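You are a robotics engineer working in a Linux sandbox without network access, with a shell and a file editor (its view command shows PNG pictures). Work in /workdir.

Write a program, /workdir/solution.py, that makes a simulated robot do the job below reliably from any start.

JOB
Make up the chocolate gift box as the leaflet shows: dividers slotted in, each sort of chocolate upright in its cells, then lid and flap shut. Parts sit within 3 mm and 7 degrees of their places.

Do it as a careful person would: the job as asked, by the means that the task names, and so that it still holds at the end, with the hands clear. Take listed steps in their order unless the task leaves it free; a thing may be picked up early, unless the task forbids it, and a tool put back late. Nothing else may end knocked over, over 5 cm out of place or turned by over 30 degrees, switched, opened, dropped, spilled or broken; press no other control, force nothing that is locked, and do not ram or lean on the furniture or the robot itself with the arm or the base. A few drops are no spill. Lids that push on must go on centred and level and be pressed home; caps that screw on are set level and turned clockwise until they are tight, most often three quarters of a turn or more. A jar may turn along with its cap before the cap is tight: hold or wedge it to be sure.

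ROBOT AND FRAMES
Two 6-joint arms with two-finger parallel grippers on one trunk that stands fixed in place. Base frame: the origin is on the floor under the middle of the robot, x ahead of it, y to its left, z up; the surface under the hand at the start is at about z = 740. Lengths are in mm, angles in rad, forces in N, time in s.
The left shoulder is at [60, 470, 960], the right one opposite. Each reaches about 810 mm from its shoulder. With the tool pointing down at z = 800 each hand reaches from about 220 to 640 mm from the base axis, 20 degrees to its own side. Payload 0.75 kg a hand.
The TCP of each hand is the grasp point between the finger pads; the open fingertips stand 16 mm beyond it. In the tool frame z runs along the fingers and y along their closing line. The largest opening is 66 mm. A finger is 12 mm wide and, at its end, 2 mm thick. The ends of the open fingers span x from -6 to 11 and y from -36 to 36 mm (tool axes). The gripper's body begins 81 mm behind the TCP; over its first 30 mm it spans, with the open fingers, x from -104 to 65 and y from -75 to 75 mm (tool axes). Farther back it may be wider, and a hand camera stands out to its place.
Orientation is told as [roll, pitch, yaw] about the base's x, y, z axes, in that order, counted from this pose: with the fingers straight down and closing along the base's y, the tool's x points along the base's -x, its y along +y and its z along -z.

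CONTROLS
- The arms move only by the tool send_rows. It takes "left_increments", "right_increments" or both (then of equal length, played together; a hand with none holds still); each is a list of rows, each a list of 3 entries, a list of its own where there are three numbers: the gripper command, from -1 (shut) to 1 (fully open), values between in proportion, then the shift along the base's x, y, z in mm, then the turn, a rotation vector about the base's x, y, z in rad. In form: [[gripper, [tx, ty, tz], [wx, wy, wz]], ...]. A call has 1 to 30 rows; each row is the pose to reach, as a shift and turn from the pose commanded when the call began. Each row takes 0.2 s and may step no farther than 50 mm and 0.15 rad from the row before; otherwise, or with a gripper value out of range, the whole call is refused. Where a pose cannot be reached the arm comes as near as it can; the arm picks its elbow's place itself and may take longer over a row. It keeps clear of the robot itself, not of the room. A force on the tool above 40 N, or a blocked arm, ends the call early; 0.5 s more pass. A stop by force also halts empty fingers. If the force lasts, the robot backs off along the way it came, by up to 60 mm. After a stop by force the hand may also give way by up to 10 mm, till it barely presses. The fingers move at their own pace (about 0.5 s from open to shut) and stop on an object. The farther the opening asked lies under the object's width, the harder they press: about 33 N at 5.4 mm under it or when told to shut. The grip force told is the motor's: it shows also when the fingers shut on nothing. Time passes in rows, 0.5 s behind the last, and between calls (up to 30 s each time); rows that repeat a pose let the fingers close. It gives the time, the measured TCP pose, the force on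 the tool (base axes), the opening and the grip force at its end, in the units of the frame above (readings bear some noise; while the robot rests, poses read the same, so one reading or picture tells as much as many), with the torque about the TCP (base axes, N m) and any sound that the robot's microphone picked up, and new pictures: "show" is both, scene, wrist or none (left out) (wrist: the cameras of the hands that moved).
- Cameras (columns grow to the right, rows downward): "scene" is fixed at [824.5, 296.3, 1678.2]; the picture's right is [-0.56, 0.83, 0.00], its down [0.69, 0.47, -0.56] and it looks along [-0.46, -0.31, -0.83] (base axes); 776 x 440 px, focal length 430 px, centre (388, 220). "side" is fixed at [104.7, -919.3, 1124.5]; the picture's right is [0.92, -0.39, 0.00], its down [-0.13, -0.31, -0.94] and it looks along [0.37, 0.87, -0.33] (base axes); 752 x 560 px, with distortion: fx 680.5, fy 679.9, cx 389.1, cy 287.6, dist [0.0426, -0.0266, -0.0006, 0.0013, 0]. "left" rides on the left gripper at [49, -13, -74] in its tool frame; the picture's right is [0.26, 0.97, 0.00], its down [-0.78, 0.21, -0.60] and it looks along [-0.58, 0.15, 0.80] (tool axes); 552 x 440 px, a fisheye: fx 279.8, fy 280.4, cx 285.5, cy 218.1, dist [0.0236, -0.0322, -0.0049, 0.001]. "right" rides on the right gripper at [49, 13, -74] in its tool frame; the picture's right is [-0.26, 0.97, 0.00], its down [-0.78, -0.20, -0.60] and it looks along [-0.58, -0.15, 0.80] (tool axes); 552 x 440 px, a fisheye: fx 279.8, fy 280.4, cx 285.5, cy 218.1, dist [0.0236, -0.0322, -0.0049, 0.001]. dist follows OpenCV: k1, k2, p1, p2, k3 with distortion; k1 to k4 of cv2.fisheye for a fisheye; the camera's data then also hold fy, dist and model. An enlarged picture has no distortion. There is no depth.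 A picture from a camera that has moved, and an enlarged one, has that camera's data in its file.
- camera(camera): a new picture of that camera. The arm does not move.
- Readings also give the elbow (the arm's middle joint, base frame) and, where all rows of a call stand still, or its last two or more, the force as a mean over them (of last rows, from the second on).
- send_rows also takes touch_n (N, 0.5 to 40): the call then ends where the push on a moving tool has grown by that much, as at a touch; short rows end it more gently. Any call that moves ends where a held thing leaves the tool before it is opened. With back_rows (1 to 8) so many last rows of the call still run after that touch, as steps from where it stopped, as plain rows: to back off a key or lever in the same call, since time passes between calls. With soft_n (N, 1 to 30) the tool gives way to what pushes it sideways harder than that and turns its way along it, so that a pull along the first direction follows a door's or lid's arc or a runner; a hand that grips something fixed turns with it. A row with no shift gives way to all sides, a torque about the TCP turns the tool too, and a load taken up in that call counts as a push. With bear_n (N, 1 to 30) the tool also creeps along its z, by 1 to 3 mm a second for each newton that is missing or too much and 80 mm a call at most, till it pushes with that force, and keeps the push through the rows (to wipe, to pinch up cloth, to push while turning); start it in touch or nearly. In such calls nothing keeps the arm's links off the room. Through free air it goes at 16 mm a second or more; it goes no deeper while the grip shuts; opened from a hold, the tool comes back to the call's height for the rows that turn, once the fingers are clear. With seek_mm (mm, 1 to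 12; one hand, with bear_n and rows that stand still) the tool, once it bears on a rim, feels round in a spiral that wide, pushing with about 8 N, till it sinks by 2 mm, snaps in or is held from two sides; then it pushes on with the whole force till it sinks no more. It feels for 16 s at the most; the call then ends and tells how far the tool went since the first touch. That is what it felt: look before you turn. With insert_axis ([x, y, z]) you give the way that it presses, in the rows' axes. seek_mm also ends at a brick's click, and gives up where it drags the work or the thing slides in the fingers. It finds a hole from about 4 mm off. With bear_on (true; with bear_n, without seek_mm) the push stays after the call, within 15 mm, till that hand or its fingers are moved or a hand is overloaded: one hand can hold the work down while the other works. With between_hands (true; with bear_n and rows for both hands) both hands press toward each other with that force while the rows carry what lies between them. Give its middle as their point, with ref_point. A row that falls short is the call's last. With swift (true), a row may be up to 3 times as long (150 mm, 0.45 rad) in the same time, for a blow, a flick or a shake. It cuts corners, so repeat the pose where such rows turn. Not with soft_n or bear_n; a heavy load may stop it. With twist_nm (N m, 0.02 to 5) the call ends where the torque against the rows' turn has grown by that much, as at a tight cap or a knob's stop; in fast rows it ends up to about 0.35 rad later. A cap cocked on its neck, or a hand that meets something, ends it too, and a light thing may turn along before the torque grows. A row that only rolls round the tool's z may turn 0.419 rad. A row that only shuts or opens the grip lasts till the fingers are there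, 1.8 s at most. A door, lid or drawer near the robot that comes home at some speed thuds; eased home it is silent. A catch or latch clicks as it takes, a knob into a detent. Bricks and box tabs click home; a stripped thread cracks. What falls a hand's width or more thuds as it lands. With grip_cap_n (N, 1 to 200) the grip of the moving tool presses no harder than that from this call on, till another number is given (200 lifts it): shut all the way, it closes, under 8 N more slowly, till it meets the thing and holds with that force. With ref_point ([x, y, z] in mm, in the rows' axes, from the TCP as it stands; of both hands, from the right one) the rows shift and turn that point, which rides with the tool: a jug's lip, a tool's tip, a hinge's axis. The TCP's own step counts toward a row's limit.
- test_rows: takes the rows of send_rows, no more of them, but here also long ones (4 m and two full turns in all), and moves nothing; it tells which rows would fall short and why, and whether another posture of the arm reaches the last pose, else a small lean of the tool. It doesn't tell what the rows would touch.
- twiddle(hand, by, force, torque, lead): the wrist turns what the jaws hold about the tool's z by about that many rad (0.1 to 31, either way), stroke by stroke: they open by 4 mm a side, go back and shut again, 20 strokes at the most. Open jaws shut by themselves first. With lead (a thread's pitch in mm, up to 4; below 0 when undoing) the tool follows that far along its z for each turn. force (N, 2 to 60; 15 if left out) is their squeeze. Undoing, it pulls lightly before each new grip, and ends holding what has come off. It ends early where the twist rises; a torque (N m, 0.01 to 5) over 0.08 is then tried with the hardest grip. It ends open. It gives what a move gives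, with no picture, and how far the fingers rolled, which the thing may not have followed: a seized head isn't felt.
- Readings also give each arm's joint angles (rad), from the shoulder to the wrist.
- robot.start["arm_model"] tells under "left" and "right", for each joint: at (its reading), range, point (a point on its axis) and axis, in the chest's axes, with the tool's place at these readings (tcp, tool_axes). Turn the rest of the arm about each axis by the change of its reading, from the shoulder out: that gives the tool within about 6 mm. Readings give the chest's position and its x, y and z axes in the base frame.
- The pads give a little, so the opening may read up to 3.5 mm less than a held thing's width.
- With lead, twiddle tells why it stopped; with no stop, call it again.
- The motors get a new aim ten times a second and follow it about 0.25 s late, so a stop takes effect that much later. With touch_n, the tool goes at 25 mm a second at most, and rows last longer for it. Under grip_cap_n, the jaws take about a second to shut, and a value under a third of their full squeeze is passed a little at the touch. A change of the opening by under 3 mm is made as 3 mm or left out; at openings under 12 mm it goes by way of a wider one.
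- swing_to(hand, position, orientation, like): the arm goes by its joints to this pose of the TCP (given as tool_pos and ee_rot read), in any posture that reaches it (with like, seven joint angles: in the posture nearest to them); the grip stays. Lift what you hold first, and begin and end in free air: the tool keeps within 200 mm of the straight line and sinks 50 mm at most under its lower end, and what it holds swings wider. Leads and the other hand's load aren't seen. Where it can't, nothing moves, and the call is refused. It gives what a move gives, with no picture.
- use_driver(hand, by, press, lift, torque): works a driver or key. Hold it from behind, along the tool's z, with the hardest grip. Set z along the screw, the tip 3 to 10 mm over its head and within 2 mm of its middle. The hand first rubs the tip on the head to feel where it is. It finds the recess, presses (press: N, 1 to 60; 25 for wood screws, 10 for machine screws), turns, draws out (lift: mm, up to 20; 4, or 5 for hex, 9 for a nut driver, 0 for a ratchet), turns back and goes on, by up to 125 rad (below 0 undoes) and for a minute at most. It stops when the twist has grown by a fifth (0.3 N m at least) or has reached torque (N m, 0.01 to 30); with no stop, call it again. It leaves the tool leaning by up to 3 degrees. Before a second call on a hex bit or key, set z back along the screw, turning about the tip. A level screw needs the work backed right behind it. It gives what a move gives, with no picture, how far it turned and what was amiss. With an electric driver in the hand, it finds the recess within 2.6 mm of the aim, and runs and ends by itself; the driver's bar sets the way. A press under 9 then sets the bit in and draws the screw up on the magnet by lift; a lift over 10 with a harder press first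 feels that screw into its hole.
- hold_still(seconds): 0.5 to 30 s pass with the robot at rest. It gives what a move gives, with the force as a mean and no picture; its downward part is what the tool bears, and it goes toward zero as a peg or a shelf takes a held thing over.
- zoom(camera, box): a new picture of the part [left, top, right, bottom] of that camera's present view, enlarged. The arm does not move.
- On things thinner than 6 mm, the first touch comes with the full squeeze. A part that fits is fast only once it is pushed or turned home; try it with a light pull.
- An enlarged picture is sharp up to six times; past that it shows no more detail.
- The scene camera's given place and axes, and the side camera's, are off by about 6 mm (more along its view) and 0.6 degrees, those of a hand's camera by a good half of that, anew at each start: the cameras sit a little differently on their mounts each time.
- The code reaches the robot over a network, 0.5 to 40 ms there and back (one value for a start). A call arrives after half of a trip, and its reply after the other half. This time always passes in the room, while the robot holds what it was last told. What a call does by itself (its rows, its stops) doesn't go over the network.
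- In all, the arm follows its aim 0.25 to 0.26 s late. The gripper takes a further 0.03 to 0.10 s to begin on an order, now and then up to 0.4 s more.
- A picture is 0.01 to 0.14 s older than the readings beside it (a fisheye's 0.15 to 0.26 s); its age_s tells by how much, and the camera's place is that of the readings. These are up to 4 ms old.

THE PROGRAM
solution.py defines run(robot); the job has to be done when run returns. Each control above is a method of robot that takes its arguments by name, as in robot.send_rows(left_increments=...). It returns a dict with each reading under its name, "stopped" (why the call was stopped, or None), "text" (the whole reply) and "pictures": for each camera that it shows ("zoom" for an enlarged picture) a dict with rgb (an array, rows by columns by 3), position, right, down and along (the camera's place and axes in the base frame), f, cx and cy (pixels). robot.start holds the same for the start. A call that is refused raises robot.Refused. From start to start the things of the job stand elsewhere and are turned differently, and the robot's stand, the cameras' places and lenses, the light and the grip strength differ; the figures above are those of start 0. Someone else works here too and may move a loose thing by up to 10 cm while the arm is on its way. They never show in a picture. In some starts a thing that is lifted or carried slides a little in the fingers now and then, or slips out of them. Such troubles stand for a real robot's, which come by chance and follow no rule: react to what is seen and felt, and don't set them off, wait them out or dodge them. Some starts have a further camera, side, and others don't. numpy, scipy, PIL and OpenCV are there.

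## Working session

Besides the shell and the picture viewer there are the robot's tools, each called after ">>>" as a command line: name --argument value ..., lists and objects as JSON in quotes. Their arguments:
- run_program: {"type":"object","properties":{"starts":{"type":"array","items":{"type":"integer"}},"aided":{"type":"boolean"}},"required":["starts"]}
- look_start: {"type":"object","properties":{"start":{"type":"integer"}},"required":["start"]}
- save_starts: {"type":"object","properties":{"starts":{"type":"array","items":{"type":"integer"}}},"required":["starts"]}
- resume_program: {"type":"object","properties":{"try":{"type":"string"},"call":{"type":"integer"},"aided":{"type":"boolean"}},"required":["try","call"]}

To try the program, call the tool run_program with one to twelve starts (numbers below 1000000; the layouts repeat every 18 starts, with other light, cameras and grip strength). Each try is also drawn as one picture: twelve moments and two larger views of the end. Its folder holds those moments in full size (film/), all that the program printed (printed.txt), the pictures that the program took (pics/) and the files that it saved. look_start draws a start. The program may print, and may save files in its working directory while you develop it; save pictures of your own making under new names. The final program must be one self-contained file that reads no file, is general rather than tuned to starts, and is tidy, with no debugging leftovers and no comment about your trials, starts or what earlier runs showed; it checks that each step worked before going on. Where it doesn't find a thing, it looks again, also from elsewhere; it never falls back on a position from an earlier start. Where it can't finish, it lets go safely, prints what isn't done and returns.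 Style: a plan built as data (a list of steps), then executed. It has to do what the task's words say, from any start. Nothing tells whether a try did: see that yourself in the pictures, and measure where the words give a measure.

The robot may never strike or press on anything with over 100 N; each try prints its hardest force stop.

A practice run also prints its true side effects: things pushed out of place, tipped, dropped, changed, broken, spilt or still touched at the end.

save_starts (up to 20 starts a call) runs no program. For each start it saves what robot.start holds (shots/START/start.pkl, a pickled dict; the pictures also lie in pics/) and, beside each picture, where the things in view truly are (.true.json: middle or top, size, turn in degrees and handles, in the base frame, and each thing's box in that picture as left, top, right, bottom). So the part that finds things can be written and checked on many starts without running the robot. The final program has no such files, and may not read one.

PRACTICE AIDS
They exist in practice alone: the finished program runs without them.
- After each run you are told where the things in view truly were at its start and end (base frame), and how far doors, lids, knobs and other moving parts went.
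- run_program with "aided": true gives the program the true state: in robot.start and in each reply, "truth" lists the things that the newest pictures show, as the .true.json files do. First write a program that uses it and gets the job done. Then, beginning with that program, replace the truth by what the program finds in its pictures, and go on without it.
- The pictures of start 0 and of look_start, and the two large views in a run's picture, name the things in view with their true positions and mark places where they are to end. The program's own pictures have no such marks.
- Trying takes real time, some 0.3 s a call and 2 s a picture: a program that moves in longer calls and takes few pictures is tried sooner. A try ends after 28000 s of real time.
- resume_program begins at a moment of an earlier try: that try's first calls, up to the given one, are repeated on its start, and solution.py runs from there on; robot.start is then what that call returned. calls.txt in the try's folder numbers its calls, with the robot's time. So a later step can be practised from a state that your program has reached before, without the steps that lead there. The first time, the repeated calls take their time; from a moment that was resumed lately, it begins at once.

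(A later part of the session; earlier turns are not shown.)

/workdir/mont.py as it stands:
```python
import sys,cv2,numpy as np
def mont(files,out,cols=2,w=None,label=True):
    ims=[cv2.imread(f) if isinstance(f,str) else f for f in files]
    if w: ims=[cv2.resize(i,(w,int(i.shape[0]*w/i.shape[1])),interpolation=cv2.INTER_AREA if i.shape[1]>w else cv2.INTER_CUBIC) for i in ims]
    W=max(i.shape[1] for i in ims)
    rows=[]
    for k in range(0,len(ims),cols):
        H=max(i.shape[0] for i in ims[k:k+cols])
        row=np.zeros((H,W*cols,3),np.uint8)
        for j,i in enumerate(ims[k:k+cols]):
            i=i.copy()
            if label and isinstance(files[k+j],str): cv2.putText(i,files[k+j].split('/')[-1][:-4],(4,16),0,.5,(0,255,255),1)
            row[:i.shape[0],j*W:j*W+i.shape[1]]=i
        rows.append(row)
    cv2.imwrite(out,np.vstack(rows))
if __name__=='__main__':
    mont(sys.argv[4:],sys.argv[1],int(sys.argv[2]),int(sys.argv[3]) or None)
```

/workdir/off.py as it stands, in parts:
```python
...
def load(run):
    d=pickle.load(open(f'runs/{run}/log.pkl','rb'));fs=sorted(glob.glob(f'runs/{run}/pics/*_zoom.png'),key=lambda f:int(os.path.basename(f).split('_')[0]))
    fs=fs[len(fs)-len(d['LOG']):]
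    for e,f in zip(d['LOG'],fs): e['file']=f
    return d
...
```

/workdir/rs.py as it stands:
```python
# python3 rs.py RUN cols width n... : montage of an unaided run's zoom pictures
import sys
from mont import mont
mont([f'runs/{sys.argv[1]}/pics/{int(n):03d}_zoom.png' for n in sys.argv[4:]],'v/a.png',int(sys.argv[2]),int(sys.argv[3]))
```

View /workdir/v/a.png

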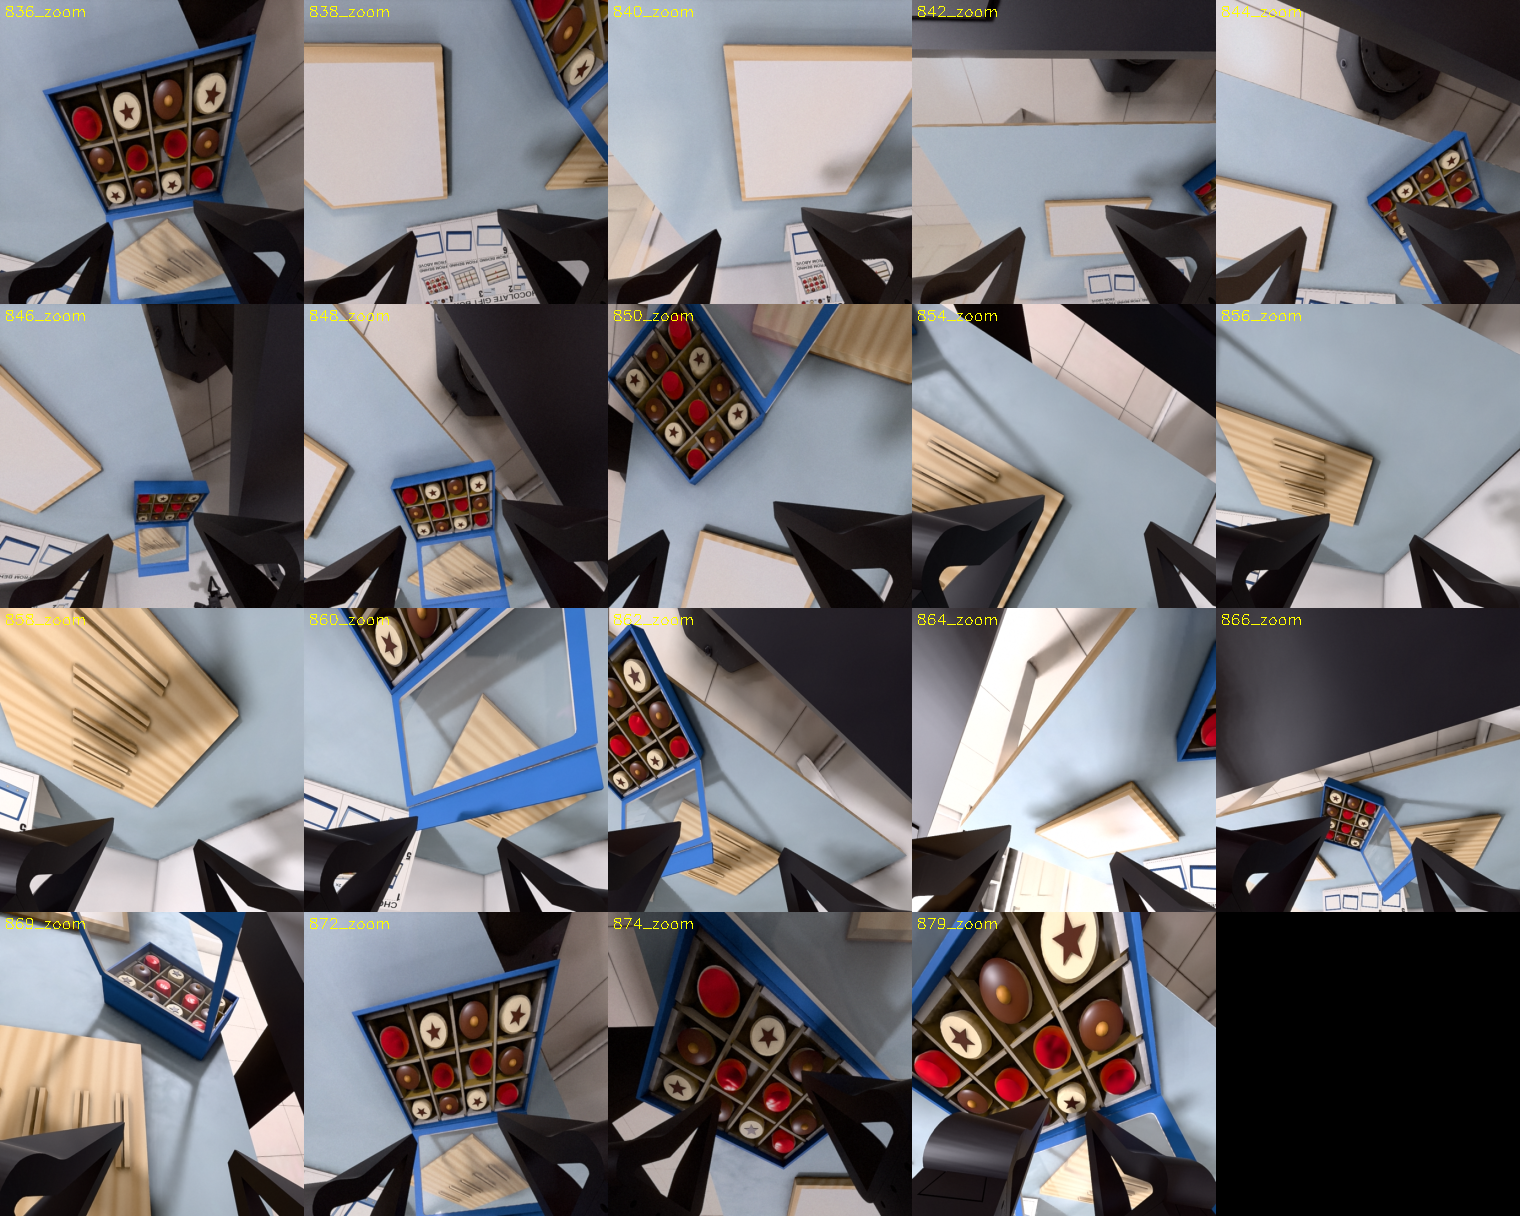

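```bash
cd /workdir && python3 rs.py 052_start327 4 380 879 904 909 911 934 936 941 944 947 950 953 956
```

```text
(no output)
```

View /workdir/v/a.png

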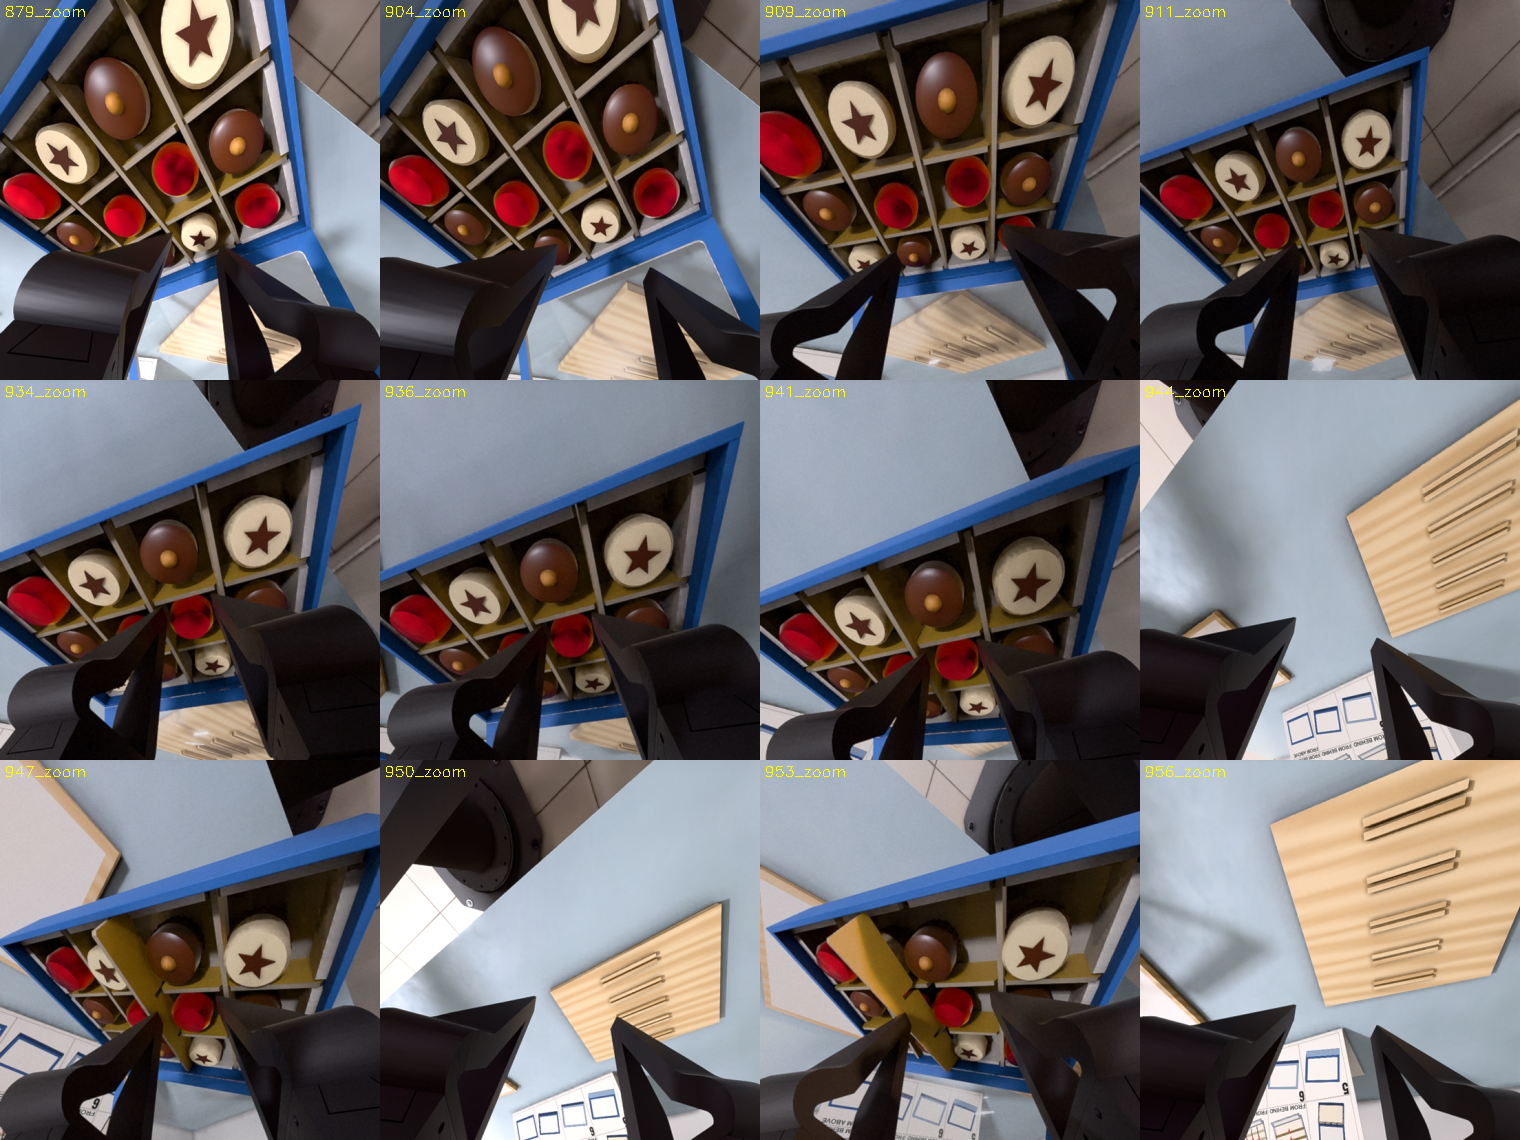

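```bash
cd /workdir && python3 rs.py 052_start327 2 740 911 934 936 941; cat runs/052_start327/pics/934_zoom.json; echo; sed -n 880,925p runs/052_start327/calls.txt | awk '{printf "%s:%s:%s ", $1,$2,substr($4,1,2)}'; echo; cat src/f_hand.py
```

```text
{"position": [281.6, -12.2, 862.9], "right": [-0.6075, 0.7942, -0.016], "down": [0.617, 0.4845, 0.6202], "along": [0.5003, 0.3668, -0.7844], "f": 254.7, "cx": 275.8, "cy": 369.8, "age_s": 0.186}
880:1781.4:se 881:1787.3:se 882:1787.4:zo 883:1794.1:se 884:1800.3:se 885:1800.3:zo 886:1807.6:se 887:1812.6:se 888:1812.6:zo 889:1818.5:se 890:1823.9:se 891:1823.9:zo 892:1830.3:se 893:1835.8:se 894:1835.9:zo 895:1842.2:se 896:1848.8:se 897:1848.8:zo 898:1856.6:se 899:1863.2:se 900:1864.3:se 901:1864.3:zo 902:1872.0:se 903:1873.1:se 904:1879.1:se 905:1879.1:zo 906:1886.0:se 907:1892.2:se 908:1892.2:zo 909:1899.4:se 910:1904.4:se 911:1904.4:zo 912:1910.2:se 913:1915.5:se 914:1915.5:zo 915:1919.1:se 916:1919.1:zo 917:1937.2:se 918:1937.2:zo 919:1941.2:se 920:1941.2:zo 921:1944.8:se 922:1944.8:zo 923:1949.2:se 924:1949.2:zo 925:1954.0:se 


# ------------------------------------------------------------------ hands

TIP = 16.0
# A finger's cross sections: z, then its span along x, then its span outward from the opening.
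FINGER = np.array([[TIP, -5, 5, 0, 1.7], [-4, -12.1, 8.7, 2, 11.3], [-22, -17, 15, 3.5, 20],
                   [-42, -23, 21, 5, 32], [-80, -23, 21, 5, 30]])
# The rest of the gripper as balls (centre, radius): rail, camera, rear block, housing.
BODY = np.array([[x, y, -96, 16] for x in (-10, 10) for y in range(-62, 63, 31)]
                + [[58, -13, -86, 20], [58, 13, -86, 20], [35, 0, -105, 22], [-48, 0, -112, 22]]
                + [[x, y, z, 18] for x, z in ((-82, -112), (-108, -128), (-92, -145)) for y in (-9, 9)]
                + [[0, 0, z, 42] for z in (-140, -175, -210)], float)
BODY_BLOCKS = np.array([[[-24, -75, -115], [24, 75, -80]], [[20, -28, -115], [76, 28, -70]],
                        [[-126, -26, -160], [-30, 26, -95]], [[-42, -42, -260], [42, 42, -115]]], float)
CLEAR_VIEW = unit([-0.12, 0, 1])        # the middle of what the camera sees past the fingers


def finger_corners(side, opening, sections):
    return np.array([[x, side * (opening / 2 + y), z] for z, x0, x1, y0, y1 in sections
                     for x in (x0, x1) for y in (y0, y1)])


def block_corners(block):
    return np.array(list(product(*block.T)))


@lru_cache(64)
def finger_balls(opening):
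    """The fingers as points on the outer edges of their ends, and as balls farther back."""
    balls = []
    for side, z in product((-1, 1), (*range(16, 1, -1), -1, -6, -13, -22, -36, -52)):
        x0, x1, y0, y1 = (np.interp(-z, -FINGER[:, 0], column) for column in FINGER.T[1:])
        radius = (y1 - y0) / 2 * (z < 0)
        balls += [[x, side * (opening / 2 + y1 - radius), z, radius]
                  for x in np.linspace(x0 + 0.7 * radius, x1 - 0.7 * radius, 3 if z < 0 or z % 3 == 1 else 2)]
    return np.array(balls)


def gripper_balls(opening):
    """The gripper, with a margin round its body."""
    return np.vstack([finger_balls(opening), BODY + [0, 0, 0, 3]])


def balls_along(lines, radius, spacing):
    points = solid([], [], lines, spacing).points
    return np.c_[np.vstack([points, *lines]), np.full(len(points) + sum(map(len, lines)), radius)]


def camera_pose(picture):
    u, _, v = np.linalg.svd(np.stack([picture[axis] for axis in ("right", "down", "along")], 1))
    return frame(u @ v, picture["position"])


class Hand(Arm):
    """An arm with its gripper and camera."""

    def __init__(self, robot, name):
        super().__init__(robot, name)
        picture = robot.start["pictures"][name]
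        self.lens = inv(self.read) @ camera_pose(picture)           # the camera in the tool
        self.fisheye = picture["f"], np.array([picture["cx"], picture["cy"]]), picture["rgb"].shape[1::-1]
        self.tint = np.zeros(2)                                     # the table's colour in this camera
        self.doubt = 0.0                                            # how far it may be from where it is thought to be
        self.take(None)

    def take(self, thing, pose=None, balls=np.zeros((0, 4))):
        """Notes what the hand holds, its pose in the tool, and its shape as balls."""
        self.held, self.hold, self.held_balls = thing, pose, balls

    def balls(self, opening=None):
        load = [] if self.held is None else [np.c_[carry(self.hold, self.held_balls[:, :3]), self.held_balls[:, 3]]]
        return np.vstack([finger_balls(self.width if opening is None else opening), BODY, *load]) + [0, 0, 0, self.doubt]

    def blocks(self, pose):
        """The gripper as obstacles for the other hand."""
        wide = self.width / 2 + 32
        return [(pose, block, False) for block in (*BODY_BLOCKS, np.array([[-23, -wide, -80], [21, wide, TIP]]))]

    def shapes(self):
        """The gripper as convex pieces, in the tool's frame."""
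        return ([finger_corners(side, self.width, FINGER[k:k + 2]) for side in (-1, 1) for k in range(len(FINGER) - 1)]
                + [block_corners(block) for block in BODY_BLOCKS])

    def look(self, points):
        """An enlarged picture that holds as much of these points as the camera sees."""
        seen = carry(inv(self.pose @ self.lens), points)
        window = np.clip(seen[:, :2] / np.maximum(seen[:, 2:], 1), [-1.05, -1.3], [1.05, 0.75])
        corners = np.array(list(product(*np.transpose([window.min(0) - 0.03, window.max(0) + 0.03]))))
        focal, centre, size = self.fisheye
        far = np.maximum(norm(corners, axis=1, keepdims=True), 1e-6)
        corners = (corners / far * np.arctan(far) * focal + centre).reshape(2, 2, 2)
        low, high = [corners[0, :, 0].max(), corners[:, 0, 1].max()], [corners[1, :, 0].min(), corners[:, 1, 1].min()]
        half = np.maximum(np.subtract(high, low) / 2, 30)
        middle = np.clip(np.add(low, high) / 2, half, size - half)
        reply = self.robot.zoom(camera=self.name, box=np.r_[middle - half, middle + half].round().tolist())
        view = View(reply["pictures"]["zoom"], self.pose @ self.lens, self.tint)
        for shape in self.shapes()[:9]:
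            view.hide(carry(inv(self.lens), shape))
        view.hidden = cv2.dilate(view.hidden, np.ones((5, 5), np.uint8))
        return view

    def find_lens(self):
        """Measures where the camera sits, from the outline of the open fingertips."""
        view = self.look(carry(self.pose, [[x, y, 10] for x in (-25, 25) for y in (-60, 60)]))

        def find(poses, reach):
            tips = [outline(view, poses[0], finger_corners(side, self.width, FINGER[:2])) for side in (-1, 1)]
            points, pixels, normals = map(np.vstack, zip(*tips))
            free = points[:, 2] > FINGER[1, 0] + 0.01
            return [find_edges(view, view.light, points[free], pixels[free], normals[free], reach, 0.06)]

        def place(x):
            return [inv(shifted(self.lens, x))]

        shift, _, found = fit(place, find, [5, 5, 5], [40, 30] + narrowing(25))
        if share_agreeing(found, place(shift)) < 0.6:
            raise Trouble(f"the {self.name} fingertips don't stand out in the picture")
        self.lens = shifted(self.lens, shift)

    def find_tint(self, view):
        """Measures the table's colour: it is the bluest thing around, the box apart."""
        x, y, _ = np.moveaxis(view.plan(TABLE), -1, 0)
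        around = (x > 220) & (x < 560) & (abs(y) < 400) & (view.hidden == 0) & (view.tone < 0.25) & (view.light > 0.55)
        bluest = around & (view.tone > np.percentile(view.tone[around], 70))
        self.tint = self.tint + np.median(view.chroma[bluest], 0)
```

View /workdir/v/a.png

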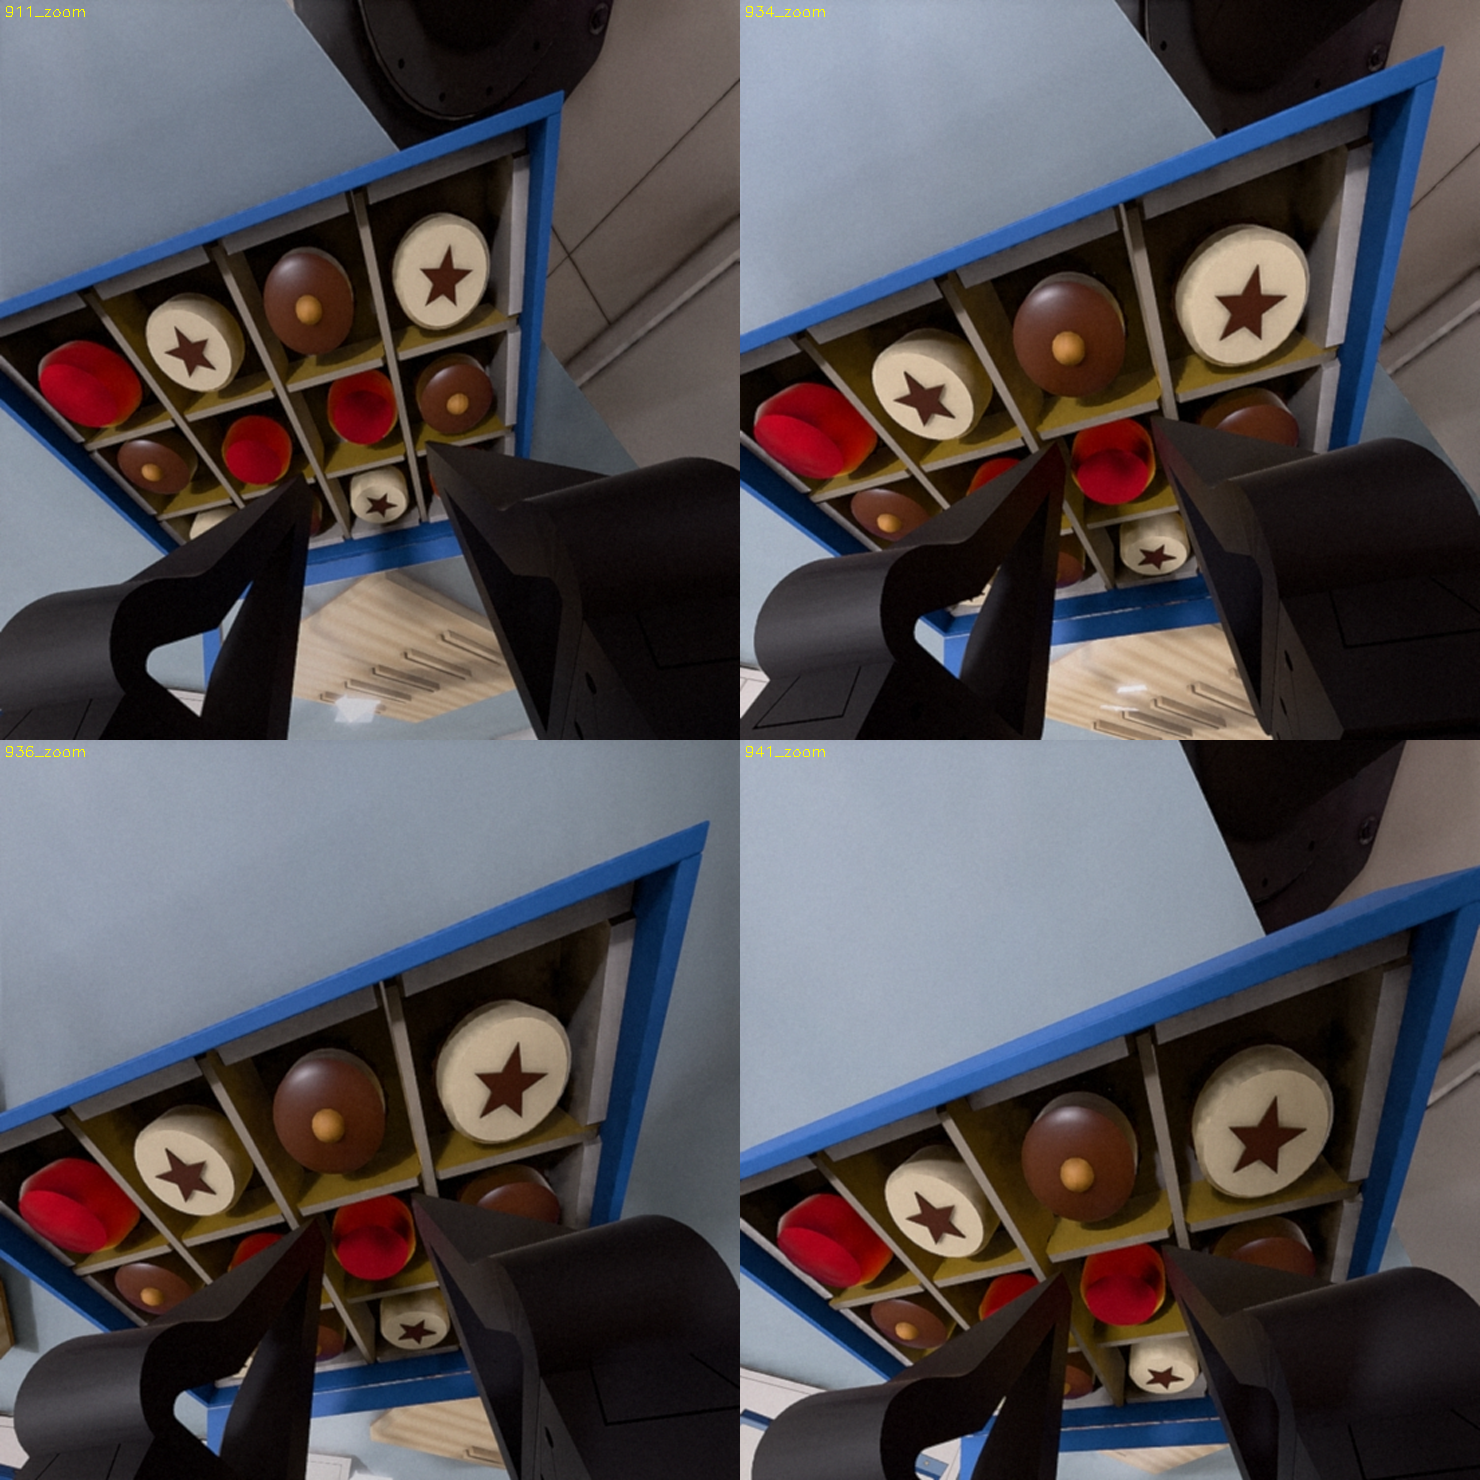

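```bash
cd /workdir && python3 - <<'E'
import json,glob,os,numpy as np
fs=sorted(glob.glob('runs/052_start327/pics/*_zoom.json'),key=lambda f:int(os.path.basename(f).split('_')[0]))
calls=[l.split() for l in open('runs/052_start327/calls.txt')]
z=[c for c in calls if c[3]=='zoom']
print(len(fs),len(z))
for f,c in zip(fs,z):
    n=int(os.path.basename(f).split('_')[0])
    if 690<n<960:
        j=json.load(open(f));print(n,c[0],c[1],j['position'],np.round(j['along'],2))
E
cat src/b_arm.py
```

```text
272 272
693 638 1270.9 [280.7, -38.9, 898.0] [ 0.09  0.55 -0.83]
695 640 1273.8 [308.4, -22.3, 955.9] [ 0.48  0.52 -0.7 ]
697 642 1281.8 [343.3, 76.5, 882.9] [-0.07 -0.53 -0.84]
701 645 1288.7 [321.7, 3.3, 868.8] [ 0.3   0.73 -0.61]
716 660 1310.9 [318.2, 5.2, 883.5] [ 0.29  0.73 -0.62]
718 662 1316.8 [373.9, 48.0, 881.6] [ 0.07 -0.53 -0.85]
720 664 1322.3 [321.0, -0.8, 866.5] [ 0.62  0.47 -0.63]
730 674 1337.9 [320.9, 1.1, 885.3] [ 0.63  0.47 -0.62]
732 676 1343.3 [408.4, 21.9, 911.8] [-0.07 -0.53 -0.85]
738 681 1359.8 [336.8, 13.7, 876.8] [ 0.7   0.01 -0.71]
759 702 1390.6 [349.0, 37.6, 876.2] [ 0.68  0.04 -0.73]
764 707 1407.8 [268.1, 32.7, 872.2] [ 0.48  0.51 -0.71]
766 709 1411.3 [291.7, 11.4, 880.7] [ 0.02  0.69 -0.72]
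788 730 1441.6 [284.8, 12.1, 895.6] [ 0.03  0.69 -0.72]
790 732 1444.8 [299.8, 13.3, 874.0] [ 0.48  0.52 -0.7 ]
795 737 1461.3 [277.1, 77.3, 885.0] [ 0.54 -0.21 -0.81]
817 759 1493.5 [270.7, 74.6, 889.8] [ 0.52 -0.21 -0.83]
819 761 1496.7 [288.0, 35.2, 887.4] [ 0.41  0.23 -0.88]
836 777 1530.2 [312.2, -9.1, 947.0] [ 0.47  0.52 -0.71]
838 779 1549.6 [357.5, -162.4, 1008.5] [ 0.89  0.05 -0.45]
840 781 1553.9 [378.3, -392.9, 1022.4] [ 0.84  0.05 -0.54]
842 783 1557.5 [206.3, -376.3, 1050.9] [ 0.72  0.02 -0.69]
844 785 1562.1 [247.7, -142.4, 1044.1] [ 0.61  0.15 -0.78]
846 787 1566.3 [252.3, -273.2, 987.4] [ 0.39  0.86 -0.34]
848 789 1570.7 [211.7, -99.0, 1036.3] [ 0.48  0.51 -0.72]
850 791 1577.3 [442.5, -82.8, 1045.6] [-0.06 -0.27 -0.96]
854 794 1588.9 [452.0, 435.7, 1020.8] [-0.04  0.14 -0.99]
856 796 1595.1 [257.8, 397.1, 1031.6] [ 0.85  0.14 -0.5 ]
858 798 1598.8 [353.3, 302.1, 978.4] [ 0.85  0.39 -0.35]
860 800 1602.4 [335.4, 108.5, 1000.5] [ 0.82  0.38 -0.43]
862 802 1605.6 [197.6, 163.1, 1056.0] [ 0.67  0.32 -0.67]
864 804 1609.6 [193.7, -21.0, 951.3] [ 0.6  -0.75 -0.27]
866 806 1613.8 [137.5, 177.7, 1056.4] [ 0.7  -0.24 -0.67]
869 809 1623.1 [419.5, 381.1, 938.5] [-0.23 -0.32 -0.92]
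872 812 1642.7 [309.2, -13.3, 945.1] [ 0.47  0.51 -0.72]
874 814 1651.8 [342.2, 80.2, 876.7] [-0.06 -0.54 -0.84]
879 819 1668.4 [280.1, 55.0, 868.3] [ 0.65  0.28 -0.71]
904 843 1703.0 [283.1, 66.4, 889.3] [ 0.65  0.27 -0.71]
909 848 1718.9 [299.5, 7.6, 869.0] [ 0.48  0.52 -0.71]
911 850 1721.6 [270.3, 4.1, 881.3] [ 0.51  0.46 -0.73]
934 873 1754.5 [281.6, -12.2, 862.9] [ 0.5   0.37 -0.78]
936 875 1757.9 [349.5, -24.7, 877.2] [ 0.55  0.31 -0.77]
941 879 1773.2 [309.9, -12.8, 943.9] [ 0.47  0.51 -0.72]
944 882 1787.4 [379.1, 131.3, 1043.1] [ 0.54 -0.36 -0.76]
947 885 1800.3 [357.1, -89.8, 1024.6] [ 0.47  0.52 -0.72]
950 888 1812.6 [293.0, 249.0, 1042.0] [ 0.54 -0.35 -0.76]
953 891 1823.9 [304.2, -199.4, 1038.6] [ 0.54  0.32 -0.78]
956 894 1835.9 [442.9, 201.8, 1028.3] [ 0.68 -0.24 -0.7 ]
959 897 1848.8 [550.7, -170.4, 935.0] [ 0.75  0.54 -0.39]


# ------------------------------------------------------------------ arms

UPPER_ARM, FOREARM, HAND, ELBOW_SET = 305.9, 299.6, 199.6, 0.1974
FLANGE = np.array([[0.0, 0, 1], [0, 1, 0], [-1, 0, 0]])
JOINT_LOW = np.array([-1.9, -1.0, 0.62, -1.9, 0.25, -2.95])
JOINT_HIGH = np.array([1.9, 1.19, 2.75, 1.9, 2.12, 2.95])
OPEN = 66.0


def about(axis, angles):
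    """Rotations about the x, y or z axis."""
    matrix = np.zeros(np.shape(angles) + (3, 3))
    a, b = (axis + 1) % 3, (axis + 2) % 3
    matrix[..., axis, axis] = 1
    matrix[..., a, a] = matrix[..., b, b] = np.cos(angles)
    matrix[..., b, a], matrix[..., a, b] = np.sin(angles), -np.sin(angles)
    return matrix


def forward(shoulder, joints):
    """The tool pose for six joint angles (or for a stack of them)."""
    q = np.moveaxis(joints, -1, 0)
    upper, fore = about(2, q[0]) @ about(1, q[1] + ELBOW_SET), about(2, q[0]) @ about(1, q[1] + q[2] - np.pi / 2)
    rotation = fore @ about(0, q[3]) @ about(1, q[4]) @ about(0, q[5]) @ FLANGE
    return frame(rotation, shoulder + UPPER_ARM * upper[..., 2] + FOREARM * fore[..., 0] + HAND * rotation[..., 2])


def inverse(shoulder, pose):
    """Joint angles for a tool pose (or a stack of poses), elbow up."""
    w = pose[..., :3, 3] - HAND * pose[..., :3, 2] - shoulder
    waist, level, far = np.arctan2(w[..., 1], w[..., 0]), norm(w[..., :2], axis=-1), norm(w, axis=-1)
    upper = np.arctan2(level, w[..., 2]) - np.arccos(
        np.clip((UPPER_ARM ** 2 + far ** 2 - FOREARM ** 2) / (2 * UPPER_ARM * far), -1, 1))
    bend = np.arccos(np.clip((far ** 2 - UPPER_ARM ** 2 - FOREARM ** 2) / (2 * UPPER_ARM * FOREARM), -1, 1))
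    fore = about(2, waist) @ about(1, upper + bend - np.pi / 2)
    m = fore.swapaxes(-1, -2) @ pose[..., :3, :3] @ FLANGE.T
    return np.stack([waist, upper - ELBOW_SET, bend + ELBOW_SET, np.arctan2(m[..., 1, 0], -m[..., 2, 0]),
                     np.arccos(np.clip(m[..., 0, 0], -1, 1)), np.arctan2(m[..., 0, 1], m[..., 0, 2])], -1)


def subdivide(start, goal, step=49.0, angle=0.148):
    """Poses along the straight way from start to goal, in steps that a row allows."""
    shift, swing = goal[:3, 3] - start[:3, 3], turn_of(goal[:3, :3] @ start[:3, :3].T)
    count = int(np.ceil(max(norm(shift) / step, norm(swing) / angle, 1e-3)))
    return [frame(turn(swing * k / count) @ start[:3, :3], start[:3, 3] + shift * k / count)
            for k in range(1, count + 1)]


class Arm:
    """One arm. Poses are best estimates of the true ones; joint friction is made up for."""

    def __init__(self, robot, name):
        self.robot, self.name = robot, name
        self.side = 1 if name == "left" else -1
        self.shoulder = np.add(robot.start["arm_model"][name]["point"][1], robot.start["chest position"])
        self.bias = np.zeros(6)                                 # true joints less read joints
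        self.sag = np.array([0, 18, 11, 0, 0, 0]) * 1e-3        # read less commanded, mid-friction
        self.band = np.array([5, 13, 6, 2, 2, 4]) * 1e-3        # half the friction band
        self.last_way = np.zeros(6)
        self.opening, self.cap, self.clicked = OPEN, 200, False
        self.note(robot.start)
        self.command, self.adrift = self.read, True             # adrift: the command is only guessed

    def note(self, reply):
        rotation = Rotation.from_euler("xyz", reply[self.name + "_ee_rot"]).as_matrix() @ tool_turn(0)
        self.read = frame(rotation, reply[self.name + "_tool_pos"])
        self.joints = inverse(self.shoulder, self.read)
        self.width, self.force = reply[self.name + "_width"], reply[self.name + "_gripper_force"]
        self.clicked |= "click" in reply.get("text", "")
        self.reply = reply

    @property
    def pose(self):
        return self.pose_at(self.joints)

    def pose_at(self, joints):
        return forward(self.shoulder, joints + self.bias)

    def joints_for(self, pose):
        return inverse(self.shoulder, pose) - self.bias

    def slack(self, pose):
        """How far the joints stay from their limits; below zero the pose is out of reach."""
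        q = self.joints_for(pose)
        return np.minimum(q - JOINT_LOW, JOINT_HIGH - q).min(-1)

    def play(self, commands, **options):
        """Sends commanded poses as rows."""
        grip = float(np.clip(2 * self.opening / OPEN - 1, -1, 1))
        while commands:
            rows = []
            for pose in commands[:30]:
                swing = turn_of(pose[:3, :3] @ self.command[:3, :3].T)
                if rows and (norm(swing) > 2.6 or norm(swing - rows[-1][2]) > 0.1495):
                    break
                rows.append([grip, (pose[:3, 3] - self.command[:3, 3]).tolist(), swing.tolist()])
            self.note(self.robot.send_rows(**{self.name + "_increments": rows}, **options))
            if self.reply["stopped"] or "out of reach" in self.reply["text"]:
                self.command, self.adrift = forward(self.shoulder, self.joints - self.sag), True
                self.last_way[:] = 0
                raise Trouble(f"the {self.name} arm stopped: {self.reply['stopped'] or 'out of reach'}")
            self.command, commands = commands[len(rows) - 1], commands[len(rows):]

    def anchor(self):
        """In free air, sets the robot's own command to a known pose."""
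        pose = forward(self.shoulder, self.joints - self.sag)
        angles = Rotation.from_matrix(pose[:3, :3] @ tool_turn(0)).as_euler("xyz")
        self.note(self.robot.swing_to(hand=self.name, position=pose[:3, 3].tolist(), orientation=angles.tolist(),
                                      like=list(self.reply[self.name + "_joint angles"])))
        self.command, self.adrift = pose, False

    def follow(self, path, learn=True, still=6e-4):
        """Runs through joint positions, each joint leading by its friction."""
        began, before = self.joints, self.joints
        commands = [self.command]
        way = np.zeros(6)
        for index, q in enumerate(path):
            way = np.where(abs(q - before) > still, np.sign(q - before), way)
            goals = [q - self.sag + way * self.band]
            if index == 0 and len(path) > 1:
                goals.insert(0, before - self.sag + 0.8 * way * self.band)
            for goal in goals:
                commands += subdivide(commands[-1], forward(self.shoulder, goal))
            before = q
        self.play(commands[1:] + commands[-1:] * 3)         # rest, as pictures lag behind the readings
        if learn:
            missed = np.clip(self.joints - path[-1], -0.02, 0.02) * (way != 0)
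            reversed_nearby = (way * self.last_way < 0) & (abs(path[-1] - began).max() < 0.1)
            wider = np.clip(self.band - 0.15 * missed * way * reversed_nearby, 0.001, 0.02) - self.band
            self.band += wider
            self.sag += np.where(abs(missed) > 0.008, 0.8, [0.6, 0.6, 0.5, 0.5, 0.25, 0.5]) * missed
        self.last_way = np.where(way != 0, way, self.last_way)

    def move(self, *goals, step=12.0, learn=True):
        """Goes along straight ways through the goals."""
        poses = [self.pose]
        for goal in goals:
            poses += subdivide(poses[-1], goal, step, step / 200)
        path = self.joints_for(np.array(poses[1:]))
        if (path < JOINT_LOW - 0.09).any() or (path > JOINT_HIGH + [0, 0.03, 0, 0, 0.07, 0.09]).any():
            raise Trouble(f"the {self.name} arm can't reach there")
        self.follow(path, learn)

    def error(self, goal):
        """How far the hand is from a pose: across the fingers, along them, and in angle."""
        six = six_of(inv(goal) @ self.pose)
        return np.array([norm(six[:2] + 20 * six[4:2:-1] * [1, -1]), abs(six[2]), norm(six[3:])])

    def settle(self, goal, across=1.0, along=1.5, angle=0.03, tries=4):
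        """Moves, then corrects until the readings agree with the goal; the later tries ask for less."""
        for tried in range(tries):
            if (self.error(goal) < np.multiply([across, along, angle], max(1, 0.6 + 0.14 * tried))).all():
                break
            self.move(goal)

    def grip(self, opening, cap=None, rows=3):
        self.opening = opening
        options = {}
        if cap is not None and cap != self.cap:
            self.cap, options = cap, {"grip_cap_n": cap}
        rest, read = forward(self.shoulder, self.joints - self.sag), self.read
        try:
            self.play(subdivide(self.command, rest) + [rest] * (rows - 1), **options)
        except Trouble:
            if "left the tool" not in str(self.reply["stopped"]):
                raise
            self.command = read                 # a thing slid away from the closing fingers, which ends a call
            self.play(subdivide(self.command, rest) + [rest] * (rows - 1))

    @property
    def stalled(self):
        """Whether the fingers press on something."""
        return self.width > self.opening + 0.7 and self.force > 1.5
```

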